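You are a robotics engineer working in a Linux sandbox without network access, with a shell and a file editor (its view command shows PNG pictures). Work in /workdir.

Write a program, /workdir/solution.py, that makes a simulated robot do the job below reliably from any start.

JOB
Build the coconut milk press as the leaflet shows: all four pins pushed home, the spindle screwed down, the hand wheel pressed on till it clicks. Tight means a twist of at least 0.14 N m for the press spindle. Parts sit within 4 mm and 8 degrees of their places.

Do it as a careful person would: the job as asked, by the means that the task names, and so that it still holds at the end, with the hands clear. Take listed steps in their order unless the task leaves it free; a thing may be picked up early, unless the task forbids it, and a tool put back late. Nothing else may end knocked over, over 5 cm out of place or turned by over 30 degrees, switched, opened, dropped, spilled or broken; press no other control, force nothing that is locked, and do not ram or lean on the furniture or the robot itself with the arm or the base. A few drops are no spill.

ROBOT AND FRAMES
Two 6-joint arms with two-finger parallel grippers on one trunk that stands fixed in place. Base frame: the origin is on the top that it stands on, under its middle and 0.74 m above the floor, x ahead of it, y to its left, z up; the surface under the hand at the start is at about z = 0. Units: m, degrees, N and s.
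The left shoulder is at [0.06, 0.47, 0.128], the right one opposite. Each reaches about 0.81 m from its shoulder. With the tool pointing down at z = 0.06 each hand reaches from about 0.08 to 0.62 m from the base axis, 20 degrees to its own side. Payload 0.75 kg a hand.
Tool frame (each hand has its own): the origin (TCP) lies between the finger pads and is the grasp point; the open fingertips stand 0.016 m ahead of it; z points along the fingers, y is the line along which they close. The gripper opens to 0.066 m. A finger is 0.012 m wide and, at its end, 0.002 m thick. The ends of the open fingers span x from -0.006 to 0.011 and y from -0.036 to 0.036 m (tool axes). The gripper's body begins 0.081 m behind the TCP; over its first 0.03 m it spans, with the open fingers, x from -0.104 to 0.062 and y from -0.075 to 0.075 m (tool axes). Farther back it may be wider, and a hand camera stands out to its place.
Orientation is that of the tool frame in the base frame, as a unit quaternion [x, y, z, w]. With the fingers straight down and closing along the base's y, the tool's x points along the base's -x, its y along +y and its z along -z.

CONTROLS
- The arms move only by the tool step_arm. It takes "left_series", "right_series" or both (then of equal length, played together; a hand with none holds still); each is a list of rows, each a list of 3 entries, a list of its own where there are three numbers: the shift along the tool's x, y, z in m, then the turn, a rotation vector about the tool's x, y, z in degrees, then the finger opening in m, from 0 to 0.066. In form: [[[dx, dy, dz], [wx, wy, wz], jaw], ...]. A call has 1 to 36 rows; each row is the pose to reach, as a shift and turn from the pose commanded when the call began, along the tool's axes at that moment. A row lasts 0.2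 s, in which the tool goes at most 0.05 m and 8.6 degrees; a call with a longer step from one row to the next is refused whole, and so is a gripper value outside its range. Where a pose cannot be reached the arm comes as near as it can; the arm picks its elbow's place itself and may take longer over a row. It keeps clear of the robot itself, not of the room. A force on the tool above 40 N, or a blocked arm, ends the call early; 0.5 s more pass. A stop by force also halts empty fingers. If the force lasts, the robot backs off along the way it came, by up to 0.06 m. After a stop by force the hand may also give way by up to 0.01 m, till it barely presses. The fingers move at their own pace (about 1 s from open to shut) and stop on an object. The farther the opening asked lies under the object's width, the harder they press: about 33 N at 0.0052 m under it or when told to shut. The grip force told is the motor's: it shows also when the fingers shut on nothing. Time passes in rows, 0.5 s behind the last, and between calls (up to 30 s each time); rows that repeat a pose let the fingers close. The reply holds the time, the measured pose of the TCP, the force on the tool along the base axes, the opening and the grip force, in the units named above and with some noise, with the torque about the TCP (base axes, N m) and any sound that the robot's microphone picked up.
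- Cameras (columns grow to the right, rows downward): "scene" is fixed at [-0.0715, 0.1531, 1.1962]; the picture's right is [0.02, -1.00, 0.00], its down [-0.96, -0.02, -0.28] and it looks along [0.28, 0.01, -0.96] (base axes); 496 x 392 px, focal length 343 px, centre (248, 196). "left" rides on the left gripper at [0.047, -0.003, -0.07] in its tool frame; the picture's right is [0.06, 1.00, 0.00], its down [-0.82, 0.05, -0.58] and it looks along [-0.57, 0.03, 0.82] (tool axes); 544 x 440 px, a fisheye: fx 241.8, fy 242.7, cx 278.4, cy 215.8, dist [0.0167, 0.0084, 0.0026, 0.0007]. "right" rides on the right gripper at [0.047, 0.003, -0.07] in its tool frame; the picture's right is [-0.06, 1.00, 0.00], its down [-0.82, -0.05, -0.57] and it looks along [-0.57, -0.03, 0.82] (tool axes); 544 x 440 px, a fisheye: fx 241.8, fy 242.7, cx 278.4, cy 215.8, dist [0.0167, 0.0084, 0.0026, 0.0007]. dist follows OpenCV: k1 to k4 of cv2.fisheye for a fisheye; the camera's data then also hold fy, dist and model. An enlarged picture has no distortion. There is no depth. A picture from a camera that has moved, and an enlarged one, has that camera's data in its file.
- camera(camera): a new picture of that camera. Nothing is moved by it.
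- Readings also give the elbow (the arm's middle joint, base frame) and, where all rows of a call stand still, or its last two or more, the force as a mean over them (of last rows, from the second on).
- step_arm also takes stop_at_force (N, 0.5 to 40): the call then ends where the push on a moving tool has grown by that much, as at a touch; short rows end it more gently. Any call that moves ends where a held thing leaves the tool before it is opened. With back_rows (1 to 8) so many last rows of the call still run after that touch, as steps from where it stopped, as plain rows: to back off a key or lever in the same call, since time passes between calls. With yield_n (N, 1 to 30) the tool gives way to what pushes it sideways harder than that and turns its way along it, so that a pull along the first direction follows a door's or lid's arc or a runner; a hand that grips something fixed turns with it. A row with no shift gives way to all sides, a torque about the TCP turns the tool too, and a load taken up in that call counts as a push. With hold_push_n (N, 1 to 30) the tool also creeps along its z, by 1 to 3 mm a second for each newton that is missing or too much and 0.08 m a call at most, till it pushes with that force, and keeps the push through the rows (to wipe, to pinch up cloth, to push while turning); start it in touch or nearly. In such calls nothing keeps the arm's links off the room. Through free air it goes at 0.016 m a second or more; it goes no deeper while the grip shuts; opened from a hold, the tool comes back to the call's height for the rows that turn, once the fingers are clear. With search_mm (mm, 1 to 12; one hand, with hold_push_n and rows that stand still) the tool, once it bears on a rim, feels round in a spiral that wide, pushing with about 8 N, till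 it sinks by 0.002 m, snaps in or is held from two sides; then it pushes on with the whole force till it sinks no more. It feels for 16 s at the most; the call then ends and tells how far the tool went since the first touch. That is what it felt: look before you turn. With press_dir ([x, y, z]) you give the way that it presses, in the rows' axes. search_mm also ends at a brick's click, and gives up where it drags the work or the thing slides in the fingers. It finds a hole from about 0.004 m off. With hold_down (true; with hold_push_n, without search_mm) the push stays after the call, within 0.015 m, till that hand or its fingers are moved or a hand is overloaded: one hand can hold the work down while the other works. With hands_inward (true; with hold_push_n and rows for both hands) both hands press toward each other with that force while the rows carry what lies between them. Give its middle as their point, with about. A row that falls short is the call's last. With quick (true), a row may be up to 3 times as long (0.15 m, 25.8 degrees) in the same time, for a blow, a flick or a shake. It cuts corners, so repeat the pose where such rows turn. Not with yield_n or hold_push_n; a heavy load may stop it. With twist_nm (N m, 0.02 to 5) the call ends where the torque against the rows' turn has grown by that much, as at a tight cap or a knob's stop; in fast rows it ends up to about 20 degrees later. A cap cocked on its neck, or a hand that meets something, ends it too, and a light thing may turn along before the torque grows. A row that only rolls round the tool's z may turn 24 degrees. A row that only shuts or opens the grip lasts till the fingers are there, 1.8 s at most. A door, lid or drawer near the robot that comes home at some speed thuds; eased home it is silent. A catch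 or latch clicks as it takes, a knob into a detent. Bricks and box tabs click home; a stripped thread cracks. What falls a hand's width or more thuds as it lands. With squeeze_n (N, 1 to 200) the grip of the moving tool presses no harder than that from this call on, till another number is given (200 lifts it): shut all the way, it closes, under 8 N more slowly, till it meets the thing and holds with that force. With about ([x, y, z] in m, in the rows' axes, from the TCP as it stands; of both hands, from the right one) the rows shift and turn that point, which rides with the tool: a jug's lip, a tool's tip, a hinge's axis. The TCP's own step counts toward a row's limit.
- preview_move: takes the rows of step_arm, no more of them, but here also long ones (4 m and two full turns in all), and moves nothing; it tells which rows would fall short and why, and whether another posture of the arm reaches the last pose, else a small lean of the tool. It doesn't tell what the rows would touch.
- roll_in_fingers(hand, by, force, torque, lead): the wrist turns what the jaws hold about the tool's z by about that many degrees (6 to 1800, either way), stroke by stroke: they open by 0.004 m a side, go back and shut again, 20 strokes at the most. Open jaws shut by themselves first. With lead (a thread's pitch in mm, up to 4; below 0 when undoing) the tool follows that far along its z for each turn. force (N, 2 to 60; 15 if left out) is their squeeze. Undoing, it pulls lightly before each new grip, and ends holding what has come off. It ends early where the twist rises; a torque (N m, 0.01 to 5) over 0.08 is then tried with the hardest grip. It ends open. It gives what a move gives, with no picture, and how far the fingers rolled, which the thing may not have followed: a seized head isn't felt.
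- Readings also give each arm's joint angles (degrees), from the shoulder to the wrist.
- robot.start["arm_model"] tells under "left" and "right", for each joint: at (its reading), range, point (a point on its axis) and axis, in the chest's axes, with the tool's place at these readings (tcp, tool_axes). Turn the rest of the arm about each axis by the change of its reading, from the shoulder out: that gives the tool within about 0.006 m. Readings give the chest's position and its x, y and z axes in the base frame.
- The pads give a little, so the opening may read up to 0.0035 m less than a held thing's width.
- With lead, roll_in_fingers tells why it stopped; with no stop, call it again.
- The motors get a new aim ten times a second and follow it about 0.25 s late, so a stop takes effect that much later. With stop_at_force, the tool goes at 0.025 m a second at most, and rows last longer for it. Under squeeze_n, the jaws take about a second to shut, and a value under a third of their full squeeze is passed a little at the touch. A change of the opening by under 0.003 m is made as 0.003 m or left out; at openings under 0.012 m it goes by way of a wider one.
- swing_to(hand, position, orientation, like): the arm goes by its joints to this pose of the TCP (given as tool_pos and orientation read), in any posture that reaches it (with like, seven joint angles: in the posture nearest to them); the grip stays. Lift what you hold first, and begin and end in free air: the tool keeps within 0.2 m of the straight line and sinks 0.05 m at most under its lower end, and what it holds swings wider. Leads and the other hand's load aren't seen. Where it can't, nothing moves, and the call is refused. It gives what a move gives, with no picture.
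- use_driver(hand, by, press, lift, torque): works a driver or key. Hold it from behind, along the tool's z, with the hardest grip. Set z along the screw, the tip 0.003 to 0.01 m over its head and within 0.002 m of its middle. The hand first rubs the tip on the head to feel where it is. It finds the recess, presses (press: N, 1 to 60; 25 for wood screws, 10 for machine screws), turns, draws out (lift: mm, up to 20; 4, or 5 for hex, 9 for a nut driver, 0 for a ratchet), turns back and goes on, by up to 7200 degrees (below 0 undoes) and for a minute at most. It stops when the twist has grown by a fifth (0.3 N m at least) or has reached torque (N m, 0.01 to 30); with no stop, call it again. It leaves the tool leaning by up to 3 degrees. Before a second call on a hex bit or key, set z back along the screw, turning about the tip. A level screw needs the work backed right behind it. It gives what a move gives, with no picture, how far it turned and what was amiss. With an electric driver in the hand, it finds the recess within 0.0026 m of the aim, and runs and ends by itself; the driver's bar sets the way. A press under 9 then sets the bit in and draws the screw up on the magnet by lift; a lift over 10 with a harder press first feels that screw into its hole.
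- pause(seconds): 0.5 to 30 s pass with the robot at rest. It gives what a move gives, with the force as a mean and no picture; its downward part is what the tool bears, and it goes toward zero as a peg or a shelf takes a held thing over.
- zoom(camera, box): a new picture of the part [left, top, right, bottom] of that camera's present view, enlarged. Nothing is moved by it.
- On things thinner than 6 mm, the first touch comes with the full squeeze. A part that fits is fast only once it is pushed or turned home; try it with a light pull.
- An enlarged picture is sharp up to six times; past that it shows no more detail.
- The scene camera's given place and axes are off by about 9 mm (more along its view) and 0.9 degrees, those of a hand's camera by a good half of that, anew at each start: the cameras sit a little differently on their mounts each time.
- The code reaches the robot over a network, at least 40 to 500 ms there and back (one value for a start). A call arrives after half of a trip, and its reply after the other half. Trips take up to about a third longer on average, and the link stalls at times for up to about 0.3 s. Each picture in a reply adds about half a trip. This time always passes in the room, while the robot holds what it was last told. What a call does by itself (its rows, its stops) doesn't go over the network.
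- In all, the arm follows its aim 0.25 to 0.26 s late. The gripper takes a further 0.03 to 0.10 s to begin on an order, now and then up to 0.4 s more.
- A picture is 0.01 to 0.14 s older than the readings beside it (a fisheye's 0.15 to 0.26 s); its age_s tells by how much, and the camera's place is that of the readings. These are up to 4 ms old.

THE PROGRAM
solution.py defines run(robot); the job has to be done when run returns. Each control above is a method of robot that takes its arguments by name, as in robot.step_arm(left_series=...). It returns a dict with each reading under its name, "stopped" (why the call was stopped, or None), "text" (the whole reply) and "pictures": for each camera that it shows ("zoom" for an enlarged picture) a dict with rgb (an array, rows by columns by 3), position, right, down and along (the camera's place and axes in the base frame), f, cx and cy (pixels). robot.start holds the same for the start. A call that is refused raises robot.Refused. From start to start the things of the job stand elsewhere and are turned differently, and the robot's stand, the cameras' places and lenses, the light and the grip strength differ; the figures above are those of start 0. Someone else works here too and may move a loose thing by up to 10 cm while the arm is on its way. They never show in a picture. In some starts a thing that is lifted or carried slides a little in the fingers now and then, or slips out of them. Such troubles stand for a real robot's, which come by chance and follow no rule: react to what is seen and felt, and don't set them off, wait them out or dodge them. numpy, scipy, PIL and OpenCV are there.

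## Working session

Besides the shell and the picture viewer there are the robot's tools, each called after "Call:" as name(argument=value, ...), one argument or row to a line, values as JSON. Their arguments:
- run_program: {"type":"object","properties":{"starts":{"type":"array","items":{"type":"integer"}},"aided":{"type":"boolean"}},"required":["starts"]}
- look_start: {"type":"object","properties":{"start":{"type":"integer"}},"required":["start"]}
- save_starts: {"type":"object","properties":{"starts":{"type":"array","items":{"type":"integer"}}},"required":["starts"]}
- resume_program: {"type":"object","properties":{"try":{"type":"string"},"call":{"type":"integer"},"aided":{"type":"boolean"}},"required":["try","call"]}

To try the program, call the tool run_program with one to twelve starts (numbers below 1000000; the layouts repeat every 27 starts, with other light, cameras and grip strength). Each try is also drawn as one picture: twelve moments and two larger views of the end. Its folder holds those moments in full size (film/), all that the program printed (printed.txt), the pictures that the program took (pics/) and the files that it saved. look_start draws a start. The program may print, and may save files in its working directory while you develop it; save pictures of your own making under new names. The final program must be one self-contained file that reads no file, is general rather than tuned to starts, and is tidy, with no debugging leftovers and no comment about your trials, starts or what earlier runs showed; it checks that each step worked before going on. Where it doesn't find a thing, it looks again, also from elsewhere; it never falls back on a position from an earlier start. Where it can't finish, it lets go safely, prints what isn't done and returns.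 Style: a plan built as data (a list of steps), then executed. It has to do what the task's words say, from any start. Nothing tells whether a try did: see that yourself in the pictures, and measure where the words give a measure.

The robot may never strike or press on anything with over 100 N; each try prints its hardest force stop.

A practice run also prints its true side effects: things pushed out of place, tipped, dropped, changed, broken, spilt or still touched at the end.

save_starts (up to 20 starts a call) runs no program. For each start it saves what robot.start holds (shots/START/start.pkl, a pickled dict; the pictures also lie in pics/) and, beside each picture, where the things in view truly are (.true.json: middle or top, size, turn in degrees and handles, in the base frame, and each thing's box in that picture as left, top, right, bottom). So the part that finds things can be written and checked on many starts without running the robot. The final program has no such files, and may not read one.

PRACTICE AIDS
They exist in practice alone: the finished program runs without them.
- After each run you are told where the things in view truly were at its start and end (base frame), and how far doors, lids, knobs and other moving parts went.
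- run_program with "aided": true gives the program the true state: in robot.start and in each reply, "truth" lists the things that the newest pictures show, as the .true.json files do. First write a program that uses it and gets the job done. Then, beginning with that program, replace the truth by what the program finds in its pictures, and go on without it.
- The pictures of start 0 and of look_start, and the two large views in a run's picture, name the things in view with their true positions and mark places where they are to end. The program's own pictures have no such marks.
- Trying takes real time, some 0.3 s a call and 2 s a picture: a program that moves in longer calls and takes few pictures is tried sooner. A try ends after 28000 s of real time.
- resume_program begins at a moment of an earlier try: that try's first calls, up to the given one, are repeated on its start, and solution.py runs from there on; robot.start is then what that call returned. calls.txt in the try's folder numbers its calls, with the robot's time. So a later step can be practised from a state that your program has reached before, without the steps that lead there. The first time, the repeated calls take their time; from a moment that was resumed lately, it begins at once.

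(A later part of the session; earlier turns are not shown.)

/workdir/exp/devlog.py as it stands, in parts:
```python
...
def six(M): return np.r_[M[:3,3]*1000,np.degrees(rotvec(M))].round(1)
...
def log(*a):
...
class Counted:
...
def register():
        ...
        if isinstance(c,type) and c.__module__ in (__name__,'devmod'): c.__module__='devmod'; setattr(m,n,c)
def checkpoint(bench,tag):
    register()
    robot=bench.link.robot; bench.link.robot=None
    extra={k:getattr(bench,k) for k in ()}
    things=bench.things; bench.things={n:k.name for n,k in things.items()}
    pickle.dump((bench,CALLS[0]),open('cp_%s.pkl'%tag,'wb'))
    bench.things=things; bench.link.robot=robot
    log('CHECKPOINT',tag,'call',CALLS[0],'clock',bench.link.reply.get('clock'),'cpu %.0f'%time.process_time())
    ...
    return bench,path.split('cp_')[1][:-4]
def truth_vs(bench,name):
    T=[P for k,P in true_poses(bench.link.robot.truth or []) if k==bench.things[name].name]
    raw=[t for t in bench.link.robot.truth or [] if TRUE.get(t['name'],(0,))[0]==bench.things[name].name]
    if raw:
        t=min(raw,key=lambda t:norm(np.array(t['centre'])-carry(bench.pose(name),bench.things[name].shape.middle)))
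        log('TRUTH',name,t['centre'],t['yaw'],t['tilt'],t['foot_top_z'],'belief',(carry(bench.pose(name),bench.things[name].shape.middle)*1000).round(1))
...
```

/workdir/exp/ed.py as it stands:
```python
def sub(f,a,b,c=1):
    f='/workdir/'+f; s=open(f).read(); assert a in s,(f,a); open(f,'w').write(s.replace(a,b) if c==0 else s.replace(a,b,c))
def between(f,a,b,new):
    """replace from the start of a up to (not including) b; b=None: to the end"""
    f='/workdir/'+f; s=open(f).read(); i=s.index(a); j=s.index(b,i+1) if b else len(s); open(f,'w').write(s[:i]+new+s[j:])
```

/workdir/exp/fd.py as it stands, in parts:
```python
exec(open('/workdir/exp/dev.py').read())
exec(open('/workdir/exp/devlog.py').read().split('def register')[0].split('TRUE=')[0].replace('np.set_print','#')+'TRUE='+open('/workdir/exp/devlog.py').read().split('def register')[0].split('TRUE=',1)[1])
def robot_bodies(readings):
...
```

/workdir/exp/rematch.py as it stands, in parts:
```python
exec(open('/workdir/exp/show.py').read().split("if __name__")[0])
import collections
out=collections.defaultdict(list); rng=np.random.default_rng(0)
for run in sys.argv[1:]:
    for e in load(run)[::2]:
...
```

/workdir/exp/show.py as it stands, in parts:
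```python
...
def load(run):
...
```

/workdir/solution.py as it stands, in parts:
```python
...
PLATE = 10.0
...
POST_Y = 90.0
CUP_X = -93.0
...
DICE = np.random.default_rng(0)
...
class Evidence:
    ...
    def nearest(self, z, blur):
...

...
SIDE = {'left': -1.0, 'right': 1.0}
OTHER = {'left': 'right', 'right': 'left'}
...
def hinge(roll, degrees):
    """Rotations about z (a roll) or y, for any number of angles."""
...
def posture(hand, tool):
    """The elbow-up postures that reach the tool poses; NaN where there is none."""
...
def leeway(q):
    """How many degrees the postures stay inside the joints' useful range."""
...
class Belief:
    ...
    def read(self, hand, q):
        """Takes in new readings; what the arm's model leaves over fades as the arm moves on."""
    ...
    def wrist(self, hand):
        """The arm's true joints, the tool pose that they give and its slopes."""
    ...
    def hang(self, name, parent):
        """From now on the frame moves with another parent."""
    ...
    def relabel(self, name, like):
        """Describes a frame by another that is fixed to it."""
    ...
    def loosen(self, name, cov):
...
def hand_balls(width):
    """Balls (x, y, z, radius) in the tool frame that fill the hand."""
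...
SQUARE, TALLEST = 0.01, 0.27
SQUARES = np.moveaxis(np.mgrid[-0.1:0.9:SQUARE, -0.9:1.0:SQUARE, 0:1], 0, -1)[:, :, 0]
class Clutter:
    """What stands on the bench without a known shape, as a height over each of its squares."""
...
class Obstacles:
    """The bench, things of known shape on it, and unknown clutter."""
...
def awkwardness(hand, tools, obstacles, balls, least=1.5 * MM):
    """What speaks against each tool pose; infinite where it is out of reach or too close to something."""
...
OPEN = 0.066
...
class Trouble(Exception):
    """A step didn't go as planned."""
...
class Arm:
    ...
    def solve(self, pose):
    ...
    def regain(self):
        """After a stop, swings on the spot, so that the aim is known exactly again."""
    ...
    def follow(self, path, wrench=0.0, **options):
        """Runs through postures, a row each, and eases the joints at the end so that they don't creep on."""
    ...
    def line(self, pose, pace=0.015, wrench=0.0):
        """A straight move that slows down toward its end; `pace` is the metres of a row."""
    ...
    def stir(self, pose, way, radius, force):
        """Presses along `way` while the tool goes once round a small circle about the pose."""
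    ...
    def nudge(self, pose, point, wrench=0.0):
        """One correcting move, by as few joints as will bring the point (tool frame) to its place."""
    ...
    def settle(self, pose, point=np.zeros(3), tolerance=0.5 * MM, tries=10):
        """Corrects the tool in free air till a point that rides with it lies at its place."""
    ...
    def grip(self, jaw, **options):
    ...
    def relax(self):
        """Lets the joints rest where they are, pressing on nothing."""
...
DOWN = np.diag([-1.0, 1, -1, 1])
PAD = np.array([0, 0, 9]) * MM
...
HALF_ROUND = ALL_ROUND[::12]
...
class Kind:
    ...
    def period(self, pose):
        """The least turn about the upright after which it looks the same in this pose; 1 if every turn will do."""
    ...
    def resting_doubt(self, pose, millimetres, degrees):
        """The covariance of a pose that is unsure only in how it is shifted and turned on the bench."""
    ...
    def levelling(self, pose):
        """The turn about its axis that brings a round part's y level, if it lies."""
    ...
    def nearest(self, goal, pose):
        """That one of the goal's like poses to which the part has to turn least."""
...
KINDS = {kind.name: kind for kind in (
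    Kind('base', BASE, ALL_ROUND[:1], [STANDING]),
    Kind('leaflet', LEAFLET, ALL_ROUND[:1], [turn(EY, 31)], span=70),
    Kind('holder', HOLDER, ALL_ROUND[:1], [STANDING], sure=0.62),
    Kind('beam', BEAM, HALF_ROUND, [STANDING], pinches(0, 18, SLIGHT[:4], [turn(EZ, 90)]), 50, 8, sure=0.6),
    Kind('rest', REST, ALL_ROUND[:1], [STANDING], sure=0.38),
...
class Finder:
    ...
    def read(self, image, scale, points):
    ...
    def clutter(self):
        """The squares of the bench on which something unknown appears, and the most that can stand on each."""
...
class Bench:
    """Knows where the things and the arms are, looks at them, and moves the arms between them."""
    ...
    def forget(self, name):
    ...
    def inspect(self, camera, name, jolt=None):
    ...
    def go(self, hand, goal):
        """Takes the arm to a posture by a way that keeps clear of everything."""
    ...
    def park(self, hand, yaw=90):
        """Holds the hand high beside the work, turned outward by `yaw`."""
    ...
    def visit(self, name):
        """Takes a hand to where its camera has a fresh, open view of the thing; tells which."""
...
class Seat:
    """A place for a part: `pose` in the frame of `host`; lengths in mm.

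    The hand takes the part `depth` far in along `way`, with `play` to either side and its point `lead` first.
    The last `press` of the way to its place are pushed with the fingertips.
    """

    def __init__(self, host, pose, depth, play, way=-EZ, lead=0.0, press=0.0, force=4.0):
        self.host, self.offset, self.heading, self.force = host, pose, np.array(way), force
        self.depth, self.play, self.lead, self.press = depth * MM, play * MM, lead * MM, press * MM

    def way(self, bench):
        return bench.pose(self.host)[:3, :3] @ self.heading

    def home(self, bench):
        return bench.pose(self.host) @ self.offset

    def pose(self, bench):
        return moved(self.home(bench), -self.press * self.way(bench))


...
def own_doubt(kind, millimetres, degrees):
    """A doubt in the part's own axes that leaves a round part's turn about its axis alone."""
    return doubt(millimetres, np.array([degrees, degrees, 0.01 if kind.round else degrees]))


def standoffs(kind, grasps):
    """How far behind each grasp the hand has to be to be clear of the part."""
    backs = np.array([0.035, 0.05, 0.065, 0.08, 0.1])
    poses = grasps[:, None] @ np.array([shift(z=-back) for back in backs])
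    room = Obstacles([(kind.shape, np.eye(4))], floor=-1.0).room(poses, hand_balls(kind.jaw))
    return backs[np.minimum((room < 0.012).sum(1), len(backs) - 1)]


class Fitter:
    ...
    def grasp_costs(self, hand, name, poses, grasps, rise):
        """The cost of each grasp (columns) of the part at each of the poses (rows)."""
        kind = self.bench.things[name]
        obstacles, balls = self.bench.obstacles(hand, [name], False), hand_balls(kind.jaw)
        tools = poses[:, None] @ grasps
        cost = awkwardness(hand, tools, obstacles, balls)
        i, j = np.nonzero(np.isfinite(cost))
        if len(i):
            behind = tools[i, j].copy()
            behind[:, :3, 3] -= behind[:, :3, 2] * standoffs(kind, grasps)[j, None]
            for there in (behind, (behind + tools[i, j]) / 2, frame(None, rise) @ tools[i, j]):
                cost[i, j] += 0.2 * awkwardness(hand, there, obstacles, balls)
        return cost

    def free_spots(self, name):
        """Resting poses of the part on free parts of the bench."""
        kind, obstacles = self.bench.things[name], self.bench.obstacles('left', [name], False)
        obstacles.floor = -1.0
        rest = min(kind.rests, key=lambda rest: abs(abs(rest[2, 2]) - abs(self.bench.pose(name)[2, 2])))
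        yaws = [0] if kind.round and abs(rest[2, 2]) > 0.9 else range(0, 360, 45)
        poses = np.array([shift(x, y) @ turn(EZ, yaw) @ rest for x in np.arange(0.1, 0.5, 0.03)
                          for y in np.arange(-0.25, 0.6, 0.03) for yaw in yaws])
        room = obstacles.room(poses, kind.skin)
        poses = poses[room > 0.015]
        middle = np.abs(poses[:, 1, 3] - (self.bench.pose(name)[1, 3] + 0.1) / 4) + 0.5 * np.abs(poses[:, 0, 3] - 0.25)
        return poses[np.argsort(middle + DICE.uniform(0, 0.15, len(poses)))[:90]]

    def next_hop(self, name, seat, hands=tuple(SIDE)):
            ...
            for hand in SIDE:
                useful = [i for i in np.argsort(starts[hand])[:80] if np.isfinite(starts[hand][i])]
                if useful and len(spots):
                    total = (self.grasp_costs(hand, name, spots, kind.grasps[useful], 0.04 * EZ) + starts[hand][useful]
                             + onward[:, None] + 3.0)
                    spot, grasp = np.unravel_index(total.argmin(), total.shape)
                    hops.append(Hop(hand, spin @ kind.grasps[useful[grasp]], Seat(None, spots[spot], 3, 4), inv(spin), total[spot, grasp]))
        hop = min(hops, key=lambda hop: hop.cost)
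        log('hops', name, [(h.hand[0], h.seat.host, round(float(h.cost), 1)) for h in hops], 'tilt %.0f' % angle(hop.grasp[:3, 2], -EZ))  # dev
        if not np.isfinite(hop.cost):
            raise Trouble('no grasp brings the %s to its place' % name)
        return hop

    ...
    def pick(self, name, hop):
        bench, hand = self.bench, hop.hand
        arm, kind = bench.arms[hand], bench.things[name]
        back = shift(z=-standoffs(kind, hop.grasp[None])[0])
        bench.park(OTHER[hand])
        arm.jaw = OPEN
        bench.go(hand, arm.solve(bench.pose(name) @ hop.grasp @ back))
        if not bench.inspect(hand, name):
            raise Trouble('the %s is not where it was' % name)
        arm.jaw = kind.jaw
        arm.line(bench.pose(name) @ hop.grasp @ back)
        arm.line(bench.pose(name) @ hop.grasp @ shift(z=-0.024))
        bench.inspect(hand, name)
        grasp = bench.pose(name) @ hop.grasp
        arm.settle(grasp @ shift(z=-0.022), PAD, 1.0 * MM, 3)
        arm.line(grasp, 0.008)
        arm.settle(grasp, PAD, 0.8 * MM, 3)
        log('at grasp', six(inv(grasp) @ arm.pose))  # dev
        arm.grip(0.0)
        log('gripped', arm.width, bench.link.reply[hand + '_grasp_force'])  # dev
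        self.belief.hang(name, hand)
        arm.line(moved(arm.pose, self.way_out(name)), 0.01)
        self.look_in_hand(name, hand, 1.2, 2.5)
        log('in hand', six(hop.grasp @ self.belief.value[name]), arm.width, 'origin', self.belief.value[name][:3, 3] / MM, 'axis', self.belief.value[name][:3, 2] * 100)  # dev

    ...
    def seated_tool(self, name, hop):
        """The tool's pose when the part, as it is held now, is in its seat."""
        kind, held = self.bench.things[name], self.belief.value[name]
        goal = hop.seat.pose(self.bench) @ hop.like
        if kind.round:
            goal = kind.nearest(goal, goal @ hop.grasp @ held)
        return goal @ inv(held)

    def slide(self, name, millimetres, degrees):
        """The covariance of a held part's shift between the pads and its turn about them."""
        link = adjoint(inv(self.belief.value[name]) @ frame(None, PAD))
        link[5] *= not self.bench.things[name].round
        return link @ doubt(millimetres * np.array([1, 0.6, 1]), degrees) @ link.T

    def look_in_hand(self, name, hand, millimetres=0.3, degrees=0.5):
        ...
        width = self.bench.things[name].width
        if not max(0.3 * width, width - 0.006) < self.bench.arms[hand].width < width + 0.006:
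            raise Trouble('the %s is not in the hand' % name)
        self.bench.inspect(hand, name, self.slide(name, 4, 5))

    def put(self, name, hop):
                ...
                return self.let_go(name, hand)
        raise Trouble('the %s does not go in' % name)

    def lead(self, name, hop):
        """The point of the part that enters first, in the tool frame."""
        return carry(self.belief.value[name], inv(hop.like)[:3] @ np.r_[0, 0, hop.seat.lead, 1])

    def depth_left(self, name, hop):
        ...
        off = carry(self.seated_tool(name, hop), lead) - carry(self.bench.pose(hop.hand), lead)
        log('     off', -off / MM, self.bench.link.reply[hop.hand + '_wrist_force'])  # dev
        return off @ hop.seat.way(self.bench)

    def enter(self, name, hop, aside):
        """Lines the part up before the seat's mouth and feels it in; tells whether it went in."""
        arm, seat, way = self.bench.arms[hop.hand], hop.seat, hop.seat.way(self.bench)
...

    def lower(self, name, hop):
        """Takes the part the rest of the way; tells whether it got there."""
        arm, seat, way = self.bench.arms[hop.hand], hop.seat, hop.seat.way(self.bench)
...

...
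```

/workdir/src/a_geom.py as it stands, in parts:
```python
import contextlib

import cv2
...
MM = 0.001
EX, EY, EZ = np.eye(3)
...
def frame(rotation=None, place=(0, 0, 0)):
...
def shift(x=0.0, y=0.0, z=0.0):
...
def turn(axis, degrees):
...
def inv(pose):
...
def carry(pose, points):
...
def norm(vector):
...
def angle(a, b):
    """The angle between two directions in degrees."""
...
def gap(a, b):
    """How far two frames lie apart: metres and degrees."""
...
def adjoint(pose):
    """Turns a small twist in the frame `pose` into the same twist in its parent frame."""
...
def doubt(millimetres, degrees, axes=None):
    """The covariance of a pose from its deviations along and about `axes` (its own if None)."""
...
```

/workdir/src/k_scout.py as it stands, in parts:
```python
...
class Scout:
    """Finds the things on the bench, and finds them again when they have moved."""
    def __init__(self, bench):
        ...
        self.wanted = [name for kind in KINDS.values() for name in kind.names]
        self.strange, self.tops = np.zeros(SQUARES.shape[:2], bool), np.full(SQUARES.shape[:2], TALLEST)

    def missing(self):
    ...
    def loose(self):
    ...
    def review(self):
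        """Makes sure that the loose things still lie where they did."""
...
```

View /tmp/a.png

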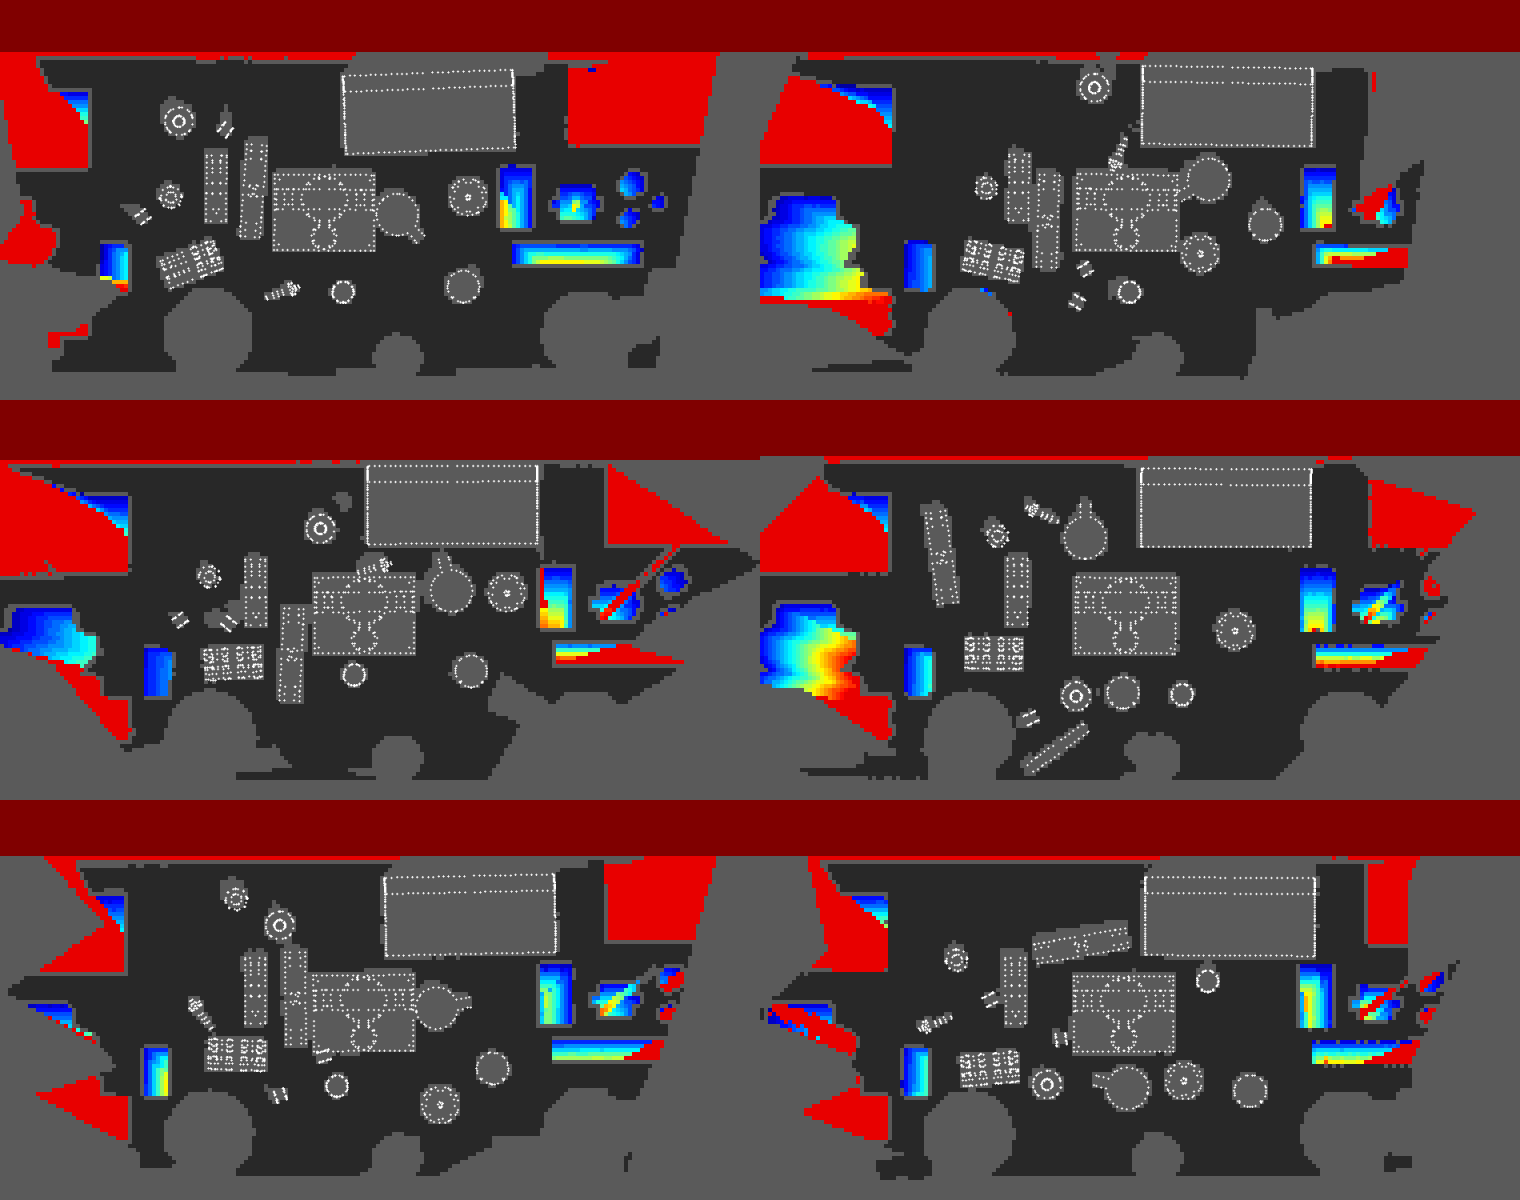

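```bash
cd /workdir
python3 - <<'E'
exec(open('/workdir/exp/ed.py').read())
sub('src/k_scout.py',"        self.strange, self.tops = np.zeros(SQUARES.shape[:2], bool), np.full(SQUARES.shape[:2], TALLEST)\n",
"""        self.strange = (SQUARES[..., 0] > 0.2) & (np.abs(SQUARES[..., 1] - 0.13) > 0.6)
        self.tops = np.full(SQUARES.shape[:2], TALLEST)
""")
E
cat > src/l_fit.py <<'E'


# ---------------------------------------------------------------- choosing how to move a part

def moved(pose, vector):
    return frame(None, vector) @ pose


def push(way, newtons):
    return np.r_[way * newtons, 0, 0, 0]


class Seat:
    """A place for a part: `pose` in the frame of `host`; lengths in mm.

    The hand takes the part `depth` far in along `way`, with `play` to either side and its point `lead` first.
    It lets go `short` of the place, and the rest of the way is pressed or screwed.
    """

    def __init__(self, host, pose, depth, play, way=-EZ, lead=0.0, short=0.0, force=4.0):
        self.host, self.offset, self.heading, self.force = host, pose, np.array(way), force
        self.depth, self.play, self.lead, self.short = depth * MM, play * MM, lead * MM, short * MM

    def way(self, bench):
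        return bench.pose(self.host)[:3, :3] @ self.heading

    def home(self, bench):
        return bench.pose(self.host) @ self.offset

    def pose(self, bench):
        return moved(self.home(bench), -self.short * self.way(bench))


class Hop:
    """One move of a part: the hand takes it by `grasp` and leaves it in the seat, turned by `like`."""

    def __init__(self, name, hand, grasp, seat, like, cost):
        self.name, self.hand, self.grasp, self.seat, self.like, self.cost = name, hand, grasp, seat, like, cost


def standoffs(kind, grasps):
    """How far behind each grasp the hand has to be to be clear of the part."""
    backs = np.array([0.035, 0.05, 0.065, 0.08, 0.1])
    poses = grasps[:, None] @ np.array([shift(z=-back) for back in backs])
    room = Obstacles([(kind.shape, np.eye(4))], floor=-1.0).room(poses, hand_balls(kind.jaw))
    return backs[np.minimum((room < 0.012).sum(1), len(backs) - 1)]


class Planner:
    """Chooses hands, grasps and, where one grasp won't do, a spot on the bench to take a new one."""

    def __init__(self, bench):
        self.bench, self.shunned = bench, []

    def costs(self, hand, tools, obstacles, balls, least=1.5 * MM):
        """The awkwardness of tool poses, more so for those that have given trouble."""
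        cost = awkwardness(hand, tools, obstacles, balls, least)
        for other, tool in self.shunned:
            near = np.linalg.norm(tools[..., :3, 3] - tool[:3, 3], axis=-1) < 0.02
            cost += 2.0 * (other == hand) * near * ((tools[..., :3, :3] * tool[:3, :3]).sum((-1, -2)) > 2.8)
        return cost

    def grasp_costs(self, hand, name, poses, grasps, rise):
        """The cost of each grasp (columns) of the part at each of the poses (rows)."""
        kind = self.bench.things[name]
        obstacles, balls = self.bench.obstacles(hand, [name], False), hand_balls(kind.jaw)
        tools = poses[:, None] @ grasps
        cost = self.costs(hand, tools, obstacles, balls)
        i, j = np.nonzero(np.isfinite(cost))
        if len(i):
            behind = tools[i, j].copy()
            behind[:, :3, 3] -= behind[:, :3, 2] * standoffs(kind, grasps)[j, None]
            for there in (behind, (behind + tools[i, j]) / 2, moved(tools[i, j], rise)):
                cost[i, j] += 0.2 * awkwardness(hand, there, obstacles, balls)
        return cost

    def free_spots(self, name):
        """Resting poses of the part on free parts of the bench."""
        kind, obstacles = self.bench.things[name], self.bench.obstacles('left', [name], False)
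        obstacles.floor = -1.0
        rest = min(kind.rests, key=lambda rest: abs(abs(rest[2, 2]) - abs(self.bench.pose(name)[2, 2])))
        yaws = [0] if kind.period(rest) == 1 else range(0, 360, 45)
        poses = np.array([shift(x, y) @ turn(EZ, yaw) @ rest for x in np.arange(0.1, 0.56, 0.03)
                          for y in np.arange(-0.25, 0.6, 0.03) for yaw in yaws])
        poses = poses[obstacles.room(poses, kind.skin) > 0.015]
        middle = np.abs(poses[:, 1, 3] - (self.bench.pose(name)[1, 3] + 0.1) / 4) + 0.5 * np.abs(poses[:, 0, 3] - 0.25)
        return poses[np.argsort(middle + DICE.uniform(0, 0.15, len(poses)))[:90]]

    def direct(self, name, seat, out):
        """Each hand's best hop straight into the seat, and its costs of each grasp at the start and at the end."""
        kind, bench = self.bench.things[name], self.bench
        likes, spin = seat.pose(bench) @ kind.turns, kind.levelling(bench.pose(name))
        starts, ends, hops = {}, {}, []
        for hand in SIDE:
            starts[hand] = self.grasp_costs(hand, name, (bench.pose(name) @ spin)[None], kind.grasps, out)[0]
            into = self.grasp_costs(hand, name, likes[:1] if kind.round else likes, kind.grasps,
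                                    -seat.way(bench) * (seat.depth + 0.025))
            into = 1.5 * (into[0, np.array(kind.turned)] if kind.round else into)
            total, ends[hand] = starts[hand] + into, into.min(0)
            like, grasp = np.unravel_index(total.argmin(), total.shape)
            hops.append(Hop(name, hand, spin @ kind.grasps[grasp], seat, kind.turns[like] @ inv(spin), total[like, grasp]))
        return hops, starts, ends

    def relayed(self, name, starts, ends):
        """Each hand's best hop to a free spot, from where a second hop leads on."""
        kind, spots = self.bench.things[name], self.free_spots(name)
        spin, onward, hops = kind.levelling(self.bench.pose(name)), np.full(len(spots), np.inf), []

        def at_spots(hand, costs):
            useful = [i for i in np.argsort(costs)[:120] if np.isfinite(costs[i])] or [0]
            return self.grasp_costs(hand, name, spots, kind.grasps[useful], 0.04 * EZ) + costs[useful], useful

        for hand in SIDE if len(spots) else ():
            onward = np.minimum(onward, at_spots(hand, ends[hand])[0].min(1))
        for hand in SIDE if len(spots) else ():
            total, useful = at_spots(hand, starts[hand])
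            total += onward[:, None] + 3.0
            spot, grasp = np.unravel_index(total.argmin(), total.shape)
            hops.append(Hop(name, hand, spin @ kind.grasps[useful[grasp]], Seat(None, spots[spot], 3, 4), inv(spin), total[spot, grasp]))
        return hops

    def next_hop(self, outs, seat):
        """The first move of the easiest way of one of these parts, each with its way out, into the seat."""
        options = {name: self.direct(name, seat, out) for name, out in outs.items()}
        hops = [hop for option in options.values() for hop in option[0]]
        if min(hop.cost for hop in hops) > 5.0:
            for name in sorted(options, key=lambda name: min(map(np.min, options[name][1].values())))[:2]:
                hops += self.relayed(name, *options[name][1:])
        hop = min(hops, key=lambda hop: hop.cost)
        log('hops', [(h.name, h.hand[0], h.seat.host, round(float(h.cost), 1)) for h in hops if np.isfinite(h.cost)], 'tilt %.0f' % angle(hop.grasp[:3, 2], -EZ))  # dev
        if not np.isfinite(hop.cost):
            raise Trouble('no grasp brings the %s to its place' % hop.name)
        return hop

    def way_down(self, name, hand):
        """The hop that leaves a part, as it is held, on a free spot."""
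        kind, grasp = self.bench.things[name], inv(self.bench.belief.value[name])
        spots = self.free_spots(name)
        cost = self.grasp_costs(hand, name, spots, kind.turns @ grasp, 0.04 * EZ)
        if not np.isfinite(cost).any():
            raise Trouble('there is no spot to put the %s down' % name)
        spot, like = np.unravel_index(cost.argmin(), cost.shape)
        return Hop(name, hand, grasp, Seat(None, spots[spot], 3, 4), kind.turns[like], cost[spot, like])


# ---------------------------------------------------------------- taking a part and putting it in its place

SEARCH = [(0, 0), (0, 0), (0.8, 0), (-0.4, 0.7), (-0.4, -0.7), (-1.2, 0), (0.6, 1), (0.6, -1)]


def own_doubt(kind, millimetres, degrees):
    """A doubt in the part's own axes that leaves a round part's turn about its axis alone."""
    return doubt(millimetres, np.array([degrees, degrees, 0.01 if kind.round else degrees]))


class Fitter:
    """Brings parts into their seats, checks them there, and clears up after trouble."""

    def __init__(self, robot):
        self.bench = Bench(robot)
        self.belief, self.scout, self.planner = self.bench.belief, Scout(self.bench), Planner(self.bench)
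        self.left_in, self.filled = {}, {}
        self.retreats, self.venture = {}, None

    # ---- taking

    def way_out(self, name):
        """The shift that frees a part from where it lies."""
        seat = self.left_in.get(name)
        if seat is None or self.offset(name, seat)[0] > 0.02:
            return 0.045 * EZ
        return -seat.way(self.bench) * max(seat.depth + seat.short - self.offset(name, seat)[1] + 0.02, 0.02)

    def sight(self, hop, millimetres):
        """Looks at the part from the hand; tells where to grip it, or forgets it if it isn't there."""
        bench, kind = self.bench, self.bench.things[hop.name]
        jolt = kind.resting_doubt(bench.pose(hop.name), millimetres, millimetres)
        if not (bench.inspect(hop.hand, hop.name, jolt) or bench.inspect(hop.hand, hop.name, 4 * jolt)):
            self.scout.mistaken.append((kind, bench.pose(hop.name)))
            bench.forget(hop.name)
            raise Trouble('the %s is not where it was' % hop.name)
        return self.reachable(hop, bench.pose(hop.name) @ hop.grasp)

    def reachable(self, hop, tool):
        bench = self.bench
        obstacles, balls = bench.obstacles(hop.hand, [hop.name], False), hand_balls(bench.things[hop.name].jaw)
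        if leeway(bench.arms[hop.hand].solve(tool)) < -5 or obstacles.room(tool, balls) < -2.5 * MM:
            raise Trouble('the hand has no room with the %s as it is now' % hop.name)
        return tool

    def pick(self, hop):
        bench, name, hand = self.bench, hop.name, hop.hand
        arm, kind, out = bench.arms[hand], bench.things[name], self.way_out(name)
        back = shift(z=-standoffs(kind, hop.grasp[None])[0])
        self.venture = hand, bench.pose(name) @ hop.grasp
        bench.park(OTHER[hand])
        arm.jaw = OPEN
        bench.go(hand, arm.solve(bench.pose(name) @ hop.grasp @ back))
        grasp = self.sight(hop, 8)
        arm.jaw, self.retreats[hand] = kind.jaw, (grasp @ back, kind.jaw)
        arm.line(grasp @ back)
        arm.line(grasp @ shift(z=-0.024))
        grasp = self.sight(hop, 3)
        arm.settle(grasp @ shift(z=-0.022), PAD, 1.0 * MM, 3)
        arm.line(grasp, 0.008)
        arm.settle(grasp, PAD, 0.8 * MM, 3)
        log('at grasp', six(inv(grasp) @ arm.pose))  # dev
        arm.grip(0.0)
        log('gripped', arm.width, bench.link.reply[hand + '_grasp_force'])  # dev
        if not self.grips(name, hand):
            self.belief.loosen(name, kind.resting_doubt(bench.pose(name), 5, 5))
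            raise Trouble('the hand missed the %s' % name)
        self.belief.hang(name, hand)
        self.left_in.pop(name, None)
        self.retreats[hand] = moved(arm.pose, out), kind.jaw
        arm.line(moved(arm.pose, out), 0.01)
        del self.retreats[hand]
        self.look_in_hand(name, hand, 1.2, 2.5)
        log('in hand', six(hop.grasp @ self.belief.value[name]), arm.width)  # dev

    def grips(self, name, hand):
        width = self.bench.things[name].width
        return max(0.3 * width, width - 0.006) < self.bench.arms[hand].width < width + 0.006

    def slide(self, name, millimetres, degrees):
        """The covariance of a held part's shift between the pads and its turn about them."""
        link = adjoint(inv(self.belief.value[name]) @ frame(None, PAD))
        link[5] *= not self.bench.things[name].round
        return link @ doubt(millimetres * np.array([1, 0.6, 1]), degrees) @ link.T

    def look_in_hand(self, name, hand, millimetres=0.3, degrees=0.5):
        self.belief.loosen(name, self.slide(name, millimetres, degrees))
        if not self.grips(name, hand):
            raise Trouble('the %s is not in the hand' % name)
        if not self.bench.inspect(hand, name, self.slide(name, 4, 5)):
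            self.bench.inspect(hand, name, self.slide(name, 9, 14))

    # ---- putting

    def seated_tool(self, hop):
        """The tool's pose when the part, as it is held now, is in its seat."""
        kind, held = self.bench.things[hop.name], self.belief.value[hop.name]
        goal = hop.seat.pose(self.bench) @ hop.like
        if kind.round:
            goal = kind.nearest(goal, goal @ hop.grasp @ held)
        return goal @ inv(held)

    def lead(self, hop):
        """The point of the part that enters first, in the tool frame."""
        return carry(self.belief.value[hop.name], inv(hop.like)[:3] @ np.r_[0, 0, hop.seat.lead, 1])

    def depth_left(self, hop):
        lead = self.lead(hop)
        off = carry(self.seated_tool(hop), lead) - carry(self.bench.pose(hop.hand), lead)
        log('     off', -off / MM, self.bench.link.reply[hop.hand + '_wrist_force'])  # dev
        return off @ hop.seat.way(self.bench)

    def line_up(self, hop, millimetres, degrees):
        self.look_in_hand(hop.name, hop.hand, millimetres, degrees)
        if hop.seat.host:
            self.bench.inspect(hop.hand, hop.seat.host)
        self.reachable(hop, self.seated_tool(hop))

    def enter(self, hop, aside):
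        """Lines the part up before the seat's mouth and feels it in; tells whether it went in."""
        arm, seat, way = self.bench.arms[hop.hand], hop.seat, hop.seat.way(self.bench)
        arm.line(moved(self.seated_tool(hop), -way * (seat.depth + 0.007)), 0.008)
        self.line_up(hop, 0.2, 0.3)
        mouth, lead = moved(self.seated_tool(hop), aside - way * seat.depth), self.lead(hop)
        arm.settle(moved(mouth, -way * 0.002), lead, max(0.3 * seat.play, 0.45 * MM))
        log('hover', aside / MM), self.depth_left(hop)  # dev
        for _ in range(4):
            arm.nudge(moved(mouth, way * min(0.004, seat.depth)), lead)
            if self.depth_left(hop) < seat.depth - min(0.003, seat.depth - 0.002):
                self.look_in_hand(hop.name, hop.hand, 0.3, 1.0)
                return self.depth_left(hop) < seat.depth - min(0.0025, seat.depth - 0.002)
        return False

    def lower(self, hop):
        """Takes the part the rest of the way; tells whether it got there."""
        arm, seat, way = self.bench.arms[hop.hand], hop.seat, hop.seat.way(self.bench)
        left, stuck = self.depth_left(hop), 0
        while left > MM and stuck < (4 if left > 0.002 else 1):
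            step = min(0.012, left + 0.001)
            goal = moved(self.seated_tool(hop), -way * (left - step))
            if stuck > 1:
                arm.stir(moved(goal, -way * step), way, 0.6 * stuck * MM, seat.force)
            else:
                arm.line(goal, 0.004, push(way, stuck * seat.force / 2))
            before, left = left, self.depth_left(hop)
            stuck = stuck + 1 if before - left < 0.3 * step else 0
        return left < 0.0025

    def let_go(self, hop):
        name, hand = hop.name, hop.hand
        arm, kind = self.bench.arms[hand], self.bench.things[name]
        arm.relax()
        self.retreats[hand] = arm.pose @ shift(z=-standoffs(kind, inv(self.belief.value[name])[None])[0]), kind.jaw
        self.belief.hang(name, None)
        self.belief.loosen(name, own_doubt(kind, 1.0, 1.5))
        self.left_in[name] = hop.seat
        arm.grip(kind.jaw)
        arm.line(self.retreats.pop(hand)[0], 0.012)
        arm.grip(OPEN)

    def put(self, hop):
        bench, hand, seat = self.bench, hop.hand, hop.seat
        arm, way = bench.arms[hand], seat.way(bench)
        self.venture = hand, self.reachable(hop, self.seated_tool(hop))
        before = moved(self.seated_tool(hop), -way * (seat.depth + 0.025))
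        bench.go(hand, arm.solve(before))
        self.retreats[hand] = before, bench.things[hop.name].jaw
        self.line_up(hop, 0.3, 0.5)
        across = np.linalg.svd(way[None])[2][1:]
        for aside in SEARCH:
            if self.enter(hop, seat.play * np.array(aside) @ across) and self.lower(hop):
                return self.let_go(hop)
        raise Trouble('the %s does not go in' % hop.name)

    # ---- checking

    def offset(self, name, seat):
        """How far the part lies beside its place and short of it, and by how many degrees it is turned."""
        kind, pose, way = self.bench.things[name], self.bench.pose(name), seat.way(self.bench)
        home = kind.nearest(seat.home(self.bench), pose)
        off = carry(home, kind.shape.middle) - carry(pose, kind.shape.middle)
        log('   offset', name, -off / MM, '%.1f deg' % gap(home, pose)[1])  # dev
        return norm(off - (off @ way) * way), off @ way, gap(home, pose)[1]

    def sits(self, name, seat, hand, short, jolt):
        """Tells whether the part is in its seat, at most `short` of its place; it gets a second and a third look."""
        bench, seen = self.bench, 0
        for look in range(3):
            hand = bench.visit(name) if look or hand is None else hand
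            if seat.host:
                bench.inspect(hand, seat.host)
            if bench.inspect(hand, name, jolt):
                aside, left, degrees = self.offset(name, seat)
                if aside < 3.3 * MM and -3 * MM < left < short and degrees < 6:
                    return True
                seen += 1
                if seen == 2:
                    break
        if not seen:
            bench.forget(name)
        return False

    def fit(self, kind, seat):
        """Brings a part of this kind into the seat, and checks it there."""
        for _ in range(4):
            self.scout.review()
            names = [name for name in kind.names if name in self.scout.loose()]
            names = [name for name in names if self.left_in.get(name) is seat] or names
            if not names:
                raise Trouble('the %s is not to be found' % kind.name)
            hop = self.planner.next_hop({name: self.way_out(name) for name in names}, seat)
            self.pick(hop)
            self.put(hop)
            if hop.seat is seat:
                return self.accept(hop.name, seat, hop.hand)
            self.bench.inspect(hop.hand, hop.name, own_doubt(kind, 3, 5))
        raise Trouble('the %s gets no nearer to its place' % kind.name)

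    def accept(self, name, seat, hand):
        kind = self.bench.things[name]
        if not self.sits(name, seat, hand, seat.short + 3 * MM, own_doubt(kind, 3, 5)):
            raise Trouble('the %s does not sit in its place' % name)
        pose = self.bench.pose(name)
        self.belief.relabel(name, min(kind.turns, key=lambda like: gap(pose @ like, seat.home(self.bench))[1]))
        self.filled[seat] = name
        self.scout.settled.add(name)

    # ---- after trouble

    def recover(self):
        """Leaves both hands empty and in free air."""
        self.planner.shunned += [self.venture] if self.venture else []
        self.venture = None
        for hand, arm in self.bench.arms.items():
            for name in self.bench.held(hand):
                if not self.grips(name, hand):
                    self.bench.forget(name)
            if hand in self.retreats:
                pose, jaw = self.retreats.pop(hand)
                if not self.bench.held(hand):
                    arm.grip(jaw)
                arm.line(pose, 0.008)
            for name in self.bench.held(hand):
                self.look_in_hand(name, hand, 2, 3)
                self.put(self.planner.way_down(name, hand))
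E
cat > src/m_build.py <<'E'


# ---------------------------------------------------------------- pressing and screwing

SCREW_PITCH, SCREW_GRIP, TIGHT = 2.0 * MM, 68 * MM, 0.15


class Builder(Fitter):
    """Finishes what the fitter leaves short of its place."""

    def unseat(self, seat):
        self.scout.settled.discard(self.filled.pop(seat))

    def confirm(self, seat, hand, short, reach):
        """Tells whether a part that may have gone `reach` mm along its axis is at most `short` of its place."""
        name = self.filled[seat]
        if self.sits(name, seat, hand, short, own_doubt(self.bench.things[name], np.array([1, 1, reach]), 2)):
            return True
        if name not in self.bench.things or self.offset(name, seat)[0] > 0.005:
            self.unseat(seat)
        return False

    # ---- pressing

    def pusher(self, name, start, end, way):
        """The hand, its turn and the point of its shut fingertips that push best from start to end."""
        count, best = 2500, (np.inf, None, None, None)
        turns = (hinge(True, DICE.uniform(-110, 110, count)) @ hinge(False, -DICE.uniform(0, 80, count)) @ DOWN
                 @ hinge(True, DICE.uniform(-180, 180, count)))
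        ahead = way @ turns[:, :3, :3]
        turns, ahead = turns[ahead[:, 2] > 0.5], ahead[ahead[:, 2] > 0.5]
        tips = np.c_[np.clip(25 * ahead[:, 0], -5, 7), np.zeros(len(ahead)), np.full(len(ahead), 17)] * MM
        turns[:, :3, 3] = -np.einsum('nij,nj->ni', turns[:, :3, :3], tips)
        for hand in SIDE:
            obstacles = self.bench.obstacles(hand, [name], False)
            cost = 3 * (1 - ahead[:, 2]) + 4 * ahead[:, 1] ** 2
            for point, share in ((start - 0.025 * way, 0.3), (start, 0.3), (end, 0.5)):
                cost = cost + share * self.planner.costs(hand, moved(turns, point), obstacles, hand_balls(0.0), 3 * MM)
            i = cost.argmin()
            best = min(best, (cost[i], hand, turns[i], tips[i]), key=lambda option: option[0])
        if best[1] is None:
            raise Trouble('no hand reaches the %s to press it' % name)
        log('pusher', '%.1f' % best[0], best[1], way @ best[2][:3, :3])  # dev
        return best[1:]

    def press(self, seat, face, enough):
        """Pushes a part toward its place by a point on it, ever harder till `enough(newtons, metres left)`."""
        bench, name, way = self.bench, self.filled[seat], seat.way(self.bench)
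        hand, turned, tip = self.pusher(name, carry(bench.pose(name), face), carry(seat.home(bench), face), way)
        arm, kind = bench.arms[hand], bench.things[name]
        before = moved(turned, carry(bench.pose(name), face) - 0.025 * way)
        self.venture = hand, before
        bench.park(OTHER[hand])
        bench.go(hand, arm.solve(before))
        bench.inspect(hand, seat.host)
        bench.inspect(hand, name, own_doubt(kind, 2, 2))
        start = carry(bench.pose(name), face)
        end = start + way * self.offset(name, seat)[1]
        end += (np.eye(3) - np.outer(way, way)) @ (carry(seat.home(bench), face) - end) / 2
        self.retreats[hand] = before, 0.0
        arm.grip(0.0)
        arm.line(moved(turned, start - 0.004 * way), 0.008)
        arm.settle(moved(turned, start - 0.003 * way), tip, 0.8 * MM, 3)
        force, left = 0.0, (end - carry(arm.pose, tip)) @ way
        with contextlib.suppress(Stopped):
            while force < 33:
                step = np.clip(left, 0.001, 0.008)
                arm.line(moved(turned, end - way * (left - step)), 0.004, np.r_[way, np.cross(turned[:3, :3] @ tip, way)] * force)
                earlier, left = left, (end - carry(arm.pose, tip)) @ way
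                log('  press', force, (carry(arm.pose, tip) - end) / MM, bench.link.reply[hand + '_wrist_force'])  # dev
                if enough(force, left):
                    break
                force += 4 * (earlier - left < 0.5 * step or left < 0.001)
        self.belief.put(name, moved(kind.nearest(seat.home(bench), bench.pose(name)), -way * max(left, 0)), own_doubt(kind, 3, 2))
        arm.line(moved(turned, end - way * (max(left, 0) + 0.025)), 0.008)
        del self.retreats[hand]
        arm.grip(OPEN)
        return hand

    def push_home(self, seat):
        for firm in (12, 24):
            hand = self.press(seat, np.zeros(3), lambda force, left: force >= firm and left < 1.5 * MM)
            if self.confirm(seat, hand, 1.5 * MM, 8):
                return
            if seat not in self.filled:
                break
        raise Trouble('a pin does not go home')

    def click_on(self, seat):
        link = self.bench.link
        link.sounds = ''
        hand = self.press(seat, np.array([0, 0, 30 * MM]), lambda force, left: 'snap' in link.sounds or 'click' in link.sounds)
        if not self.confirm(seat, hand, 2.5 * MM, 3):
            raise Trouble('the wheel does not go on')

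    # ---- screwing

    def spanner(self, name):
        """The hand and its tool poses, about the spindle's collar, for the best clockwise stroke."""
        yaws, options = np.arange(720, 0, -5.0), []
        collar = carry(self.bench.pose(name), SCREW_GRIP * EZ)
        for hand in SIDE:
            obstacles = self.bench.obstacles(hand, [name], False)
            for tilt in (10, 20, 28, 36, 45):
                for flip in HALF_ROUND:
                    turns = hinge(True, yaws) @ turn(EY, tilt) @ DOWN @ flip @ frame(None, -PAD)
                    tools = moved(turns, collar)
                    cost = self.planner.costs(hand, tools, obstacles, hand_balls(0.045))
                    cost[1:][np.abs(np.diff(posture(hand, tools), axis=0)).max(1) > 14] = np.inf
                    for count in (9, 15, 21, 27, 33):
                        worst = np.lib.stride_tricks.sliding_window_view(cost, count).max(1)
                        first = worst.argmin()
                        options.append((worst[first] + 130 / count, hand, turns[first:first + count]))
        cost, hand, turns = min(options, key=lambda option: option[0])
        if not np.isfinite(cost):
            raise Trouble('no hand can turn the spindle')
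        log('spanner %.1f' % cost, hand, len(turns), 'tilt %.0f' % angle(turns[0, :3, 2], -EZ))  # dev
        return hand, turns

    def stroke(self, name, hand, turns, torque):
        """Grips the collar, turns it till the stroke ends or the torque is there, and opens; tells the degrees."""
        arm, collar = self.bench.arms[hand], carry(self.bench.pose(name), SCREW_GRIP * EZ)
        tools, whole = moved(turns, collar), 5.0 * (len(turns) - 1)
        here = np.argmin([gap(tool, arm.pose)[1] for tool in tools])
        arm.follow(arm.solve(tools[here::-1]))
        arm.settle(tools[0], PAD, 0.7 * MM, 2)
        arm.grip(0.0)
        if not self.grips(name, hand):
            raise Trouble('the hand missed the spindle')
        tools[:, 2, 3] -= np.linspace(0, whole / 360 * SCREW_PITCH, len(tools))
        try:
            arm.follow(arm.solve(tools[1:]), push(-EZ, 3), twist_nm=torque)
            arm.relax()
            degrees = None
        except Stopped:
            degrees = gap(tools[0], arm.pose)[1]
        log('stroke', degrees, self.bench.link.reply[hand + '_wrist_torque'], self.bench.link.reply[hand + '_wrist_force'])  # dev
        arm.grip(0.044)
        arm.regain()
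        return degrees

    def screw_down(self, seat):
        """Turns the spindle, stroke by stroke, till it bears on the plunger and twice holds against the wrist."""
        bench, name = self.bench, self.filled[seat]
        hand, turns = self.spanner(name)
        arm, kind, held = bench.arms[hand], bench.things[name], 0
        middle = moved(turns[len(turns) // 2], carry(bench.pose(name), SCREW_GRIP * EZ))
        self.venture = hand, middle
        bench.park(OTHER[hand])
        arm.jaw = OPEN
        bench.go(hand, arm.solve(middle @ shift(z=-0.045)))
        heights = []
        while held < 2:
            bench.inspect(hand, seat.host)
            self.belief.loosen(name, own_doubt(kind, np.array([0.2, 0.2, 0.8]), 0.2))
            bench.inspect(hand, name, own_doubt(kind, np.array([0.5, 0.5, 2]), 0.5))
            heights.append(self.offset(name, seat)[1])
            if len(heights) > 3 * 360 / (5 * len(turns)) and heights[-int(3 * 360 / (5 * len(turns))) - 1] - heights[-1] < SCREW_PITCH / 2:
                if heights[-1] < 1.5 * MM:
                    break
                raise Trouble('the spindle turns without going down')
            if len(heights) == 1:
                self.retreats[hand], arm.jaw = (middle @ shift(z=-0.045), 0.044), 0.044
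                arm.line(moved(turns[len(turns) // 2], carry(bench.pose(name), SCREW_GRIP * EZ)), 0.008)
            stopped = self.stroke(name, hand, turns, TIGHT * (1 + 0.3 * held)) is not None
            self.retreats[hand] = arm.pose @ shift(z=-0.045), 0.044
            held = held + 1 if stopped and heights[-1] < 2.5 * MM else 0
        arm.line(self.retreats.pop(hand)[0], 0.01)
        arm.grip(OPEN)
        if not self.confirm(seat, hand, 2 * MM, 1):
            raise Trouble('the spindle is not down')
E
cat > src/n_run.py <<'E'


# ---------------------------------------------------------------- the plan

def at(x, y, z):
    return shift(x * MM, y * MM, z * MM)


def pin_seat(host, y, z):
    return Seat(host, at(-45, y, z) @ turn(EY, 90), depth=24, play=1.8, way=EX, lead=76.5, short=32.5, force=8)


Step = collections.namedtuple('Step', 'words part seat finish', defaults=[None])

PLAN = [
    Step('stand the cup in its ring', 'cup', Seat('base', at(CUP_X, 0, PLATE), depth=5.3, play=1.4)),
    Step('set the pan on the pedestal, spout over the cup', 'pan', Seat('base', at(0, 0, 46.3), depth=5, play=1.4)),
    Step('lay the drain disc in the pan', 'disc', Seat('base', at(0, 0, 53.1), depth=15.2, play=2)),
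    Step('stand the sleeve on the disc', 'sleeve', Seat('disc', at(0, 0, 5), depth=6, play=2)),
    Step('lower the plunger into the sleeve', 'plunger', Seat('sleeve', at(0, 0, 6), depth=52, play=1.5)),
    Step('stand the right upright in its mortise', 'upright', Seat('base', at(0, -POST_Y, 16.1), depth=30, play=1.8)),
    Step('stand the left upright in its mortise', 'upright', Seat('base', at(0, POST_Y, 16.1), depth=30, play=1.8)),
    Step('lay the beam on the uprights', 'beam', Seat('base', at(0, 0, 158.1), depth=30, play=1.8)),
    Step('push the lower right pin home', 'pin', pin_seat('base', -POST_Y, 31.2), Builder.push_home),
    Step('push the lower left pin home', 'pin', pin_seat('base', POST_Y, 31.2), Builder.push_home),
    Step('push the upper right pin home', 'pin', pin_seat('beam', -POST_Y, 15), Builder.push_home),
    Step('push the upper left pin home', 'pin', pin_seat('beam', POST_Y, 15), Builder.push_home),
    Step('screw the spindle down tight', 'spindle', Seat('beam', at(0, 0, -22.6), depth=40, play=1.5, short=14.5),
         Builder.screw_down),
    Step('press the hand wheel on till it clicks', 'wheel', Seat('spindle', at(0, 0, 72.3), depth=5, play=1.2, short=8.7),
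         Builder.click_on),
]


def persist(builder, action, tries):
    """Does something, clearing up and beginning anew after each trouble; tells whether it worked."""
    for attempt in range(tries):
        try:
            if attempt:
                builder.recover()
            action()
            return True
        except (Trouble, builder.bench.link.robot.Refused) as trouble:
            print('Trouble: %s.' % trouble)
            log('TROUBLE', trouble)  # dev
    return False


def carry_out(builder, step):
    if step.seat not in builder.filled:
        builder.fit(KINDS[step.part], step.seat)
    if step.finish:
        step.finish(builder, step.seat)
    builder.venture = None


def run(robot):
    robot = Counted(robot)  # dev
    builder = Builder(robot)
    builder, first = resumed(robot, builder)  # dev
    undone = list(PLAN)
    del undone[:max(first, 0)]  # dev
    if first >= 0 or persist(builder, builder.scout.begin, 3):  # dev: if persist(builder, builder.scout.begin, 3):
        checkpoint(builder, len(PLAN) - len(undone))  # dev
        while undone and persist(builder, lambda: carry_out(builder, undone[0]), 7):
            undone.pop(0)
            checkpoint(builder, len(PLAN) - len(undone))  # dev
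    persist(builder, lambda: [builder.recover()] + [builder.bench.park(hand) for hand in SIDE], 4)
    for step in undone:
        print('Not done: %s.' % step.words)
    if not undone:
        print('The press is built.')
    finale(builder)  # dev
E
python3 - <<'E'
exec(open('/workdir/exp/ed.py').read())
sub('src/a_geom.py','import contextlib\n','import collections\nimport contextlib\n')
between('exp/devlog.py','def checkpoint','def truth_vs','''def shared():
    return {**{'kind:'+n:k for n,k in KINDS.items()},**{'seat:%d'%i:s.seat for i,s in enumerate(PLAN)}}
def checkpoint(builder,tag):
    register(); bench=builder.bench; ids={id(v):k for k,v in shared().items()}; ids[id(bench.link.robot)]='robot'
    class P(pickle.Pickler):
        def persistent_id(s,o): return ids.get(id(o))
    field=bench.clutter.field; bench.clutter.field=None
    with open('cp_%s.pkl'%tag,'wb') as f: P(f).dump((builder,CALLS[0]))
    bench.clutter.field=field
    log('CHECKPOINT',tag,'call',CALLS[0],'clock',bench.link.reply.get('clock'),'cpu %.0f'%time.process_time())
def resumed(robot,builder):
    if builder is not None: return builder,-1
    path=open('/workdir/exp/resume.txt').read().strip(); register(); S=shared(); S['robot']=robot
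    class U(pickle.Unpickler):
        def persistent_load(s,k): return S[k]
    builder,CALLS[0]=U(open(path,'rb')).load(); builder.bench.clutter=Clutter(builder.bench.clutter.heights)
    return builder,int(path.split('cp_')[1][:-4])
def fresh(robot): return robot.start['clock']<1
def finale(builder):
    b=builder.bench
    v=b.eyes.look('scene',carry(b.pose('base'),[(x,y,z) for x in (-0.13,0.06) for y in (-0.13,0.13) for z in (0,0.25)]),0.01)
    cv2.imwrite('final.jpg',v.rgb[:,:,::-1]); log('END cpu %.0f'%time.process_time())
''')
sub('src/n_run.py',"    builder = Builder(robot)\n","    builder = Builder(robot) if fresh(robot) else None  # dev: builder = Builder(robot)\n")
E
cat > mk.sh <<'E'
#!/bin/bash
# dev build
cd /workdir; cat src/[a-y]_*.py exp/devlog.py ${1:+exp/$1.py} > solution.py; python3 -m py_compile solution.py
E
./mk.sh; python3 -c "import pyflakes" 2>&1
```

```text
Traceback (most recent call last):
  File "<string>", line 1, in <module>
    import pyflakes
ModuleNotFoundError: No module named 'pyflakes'
```

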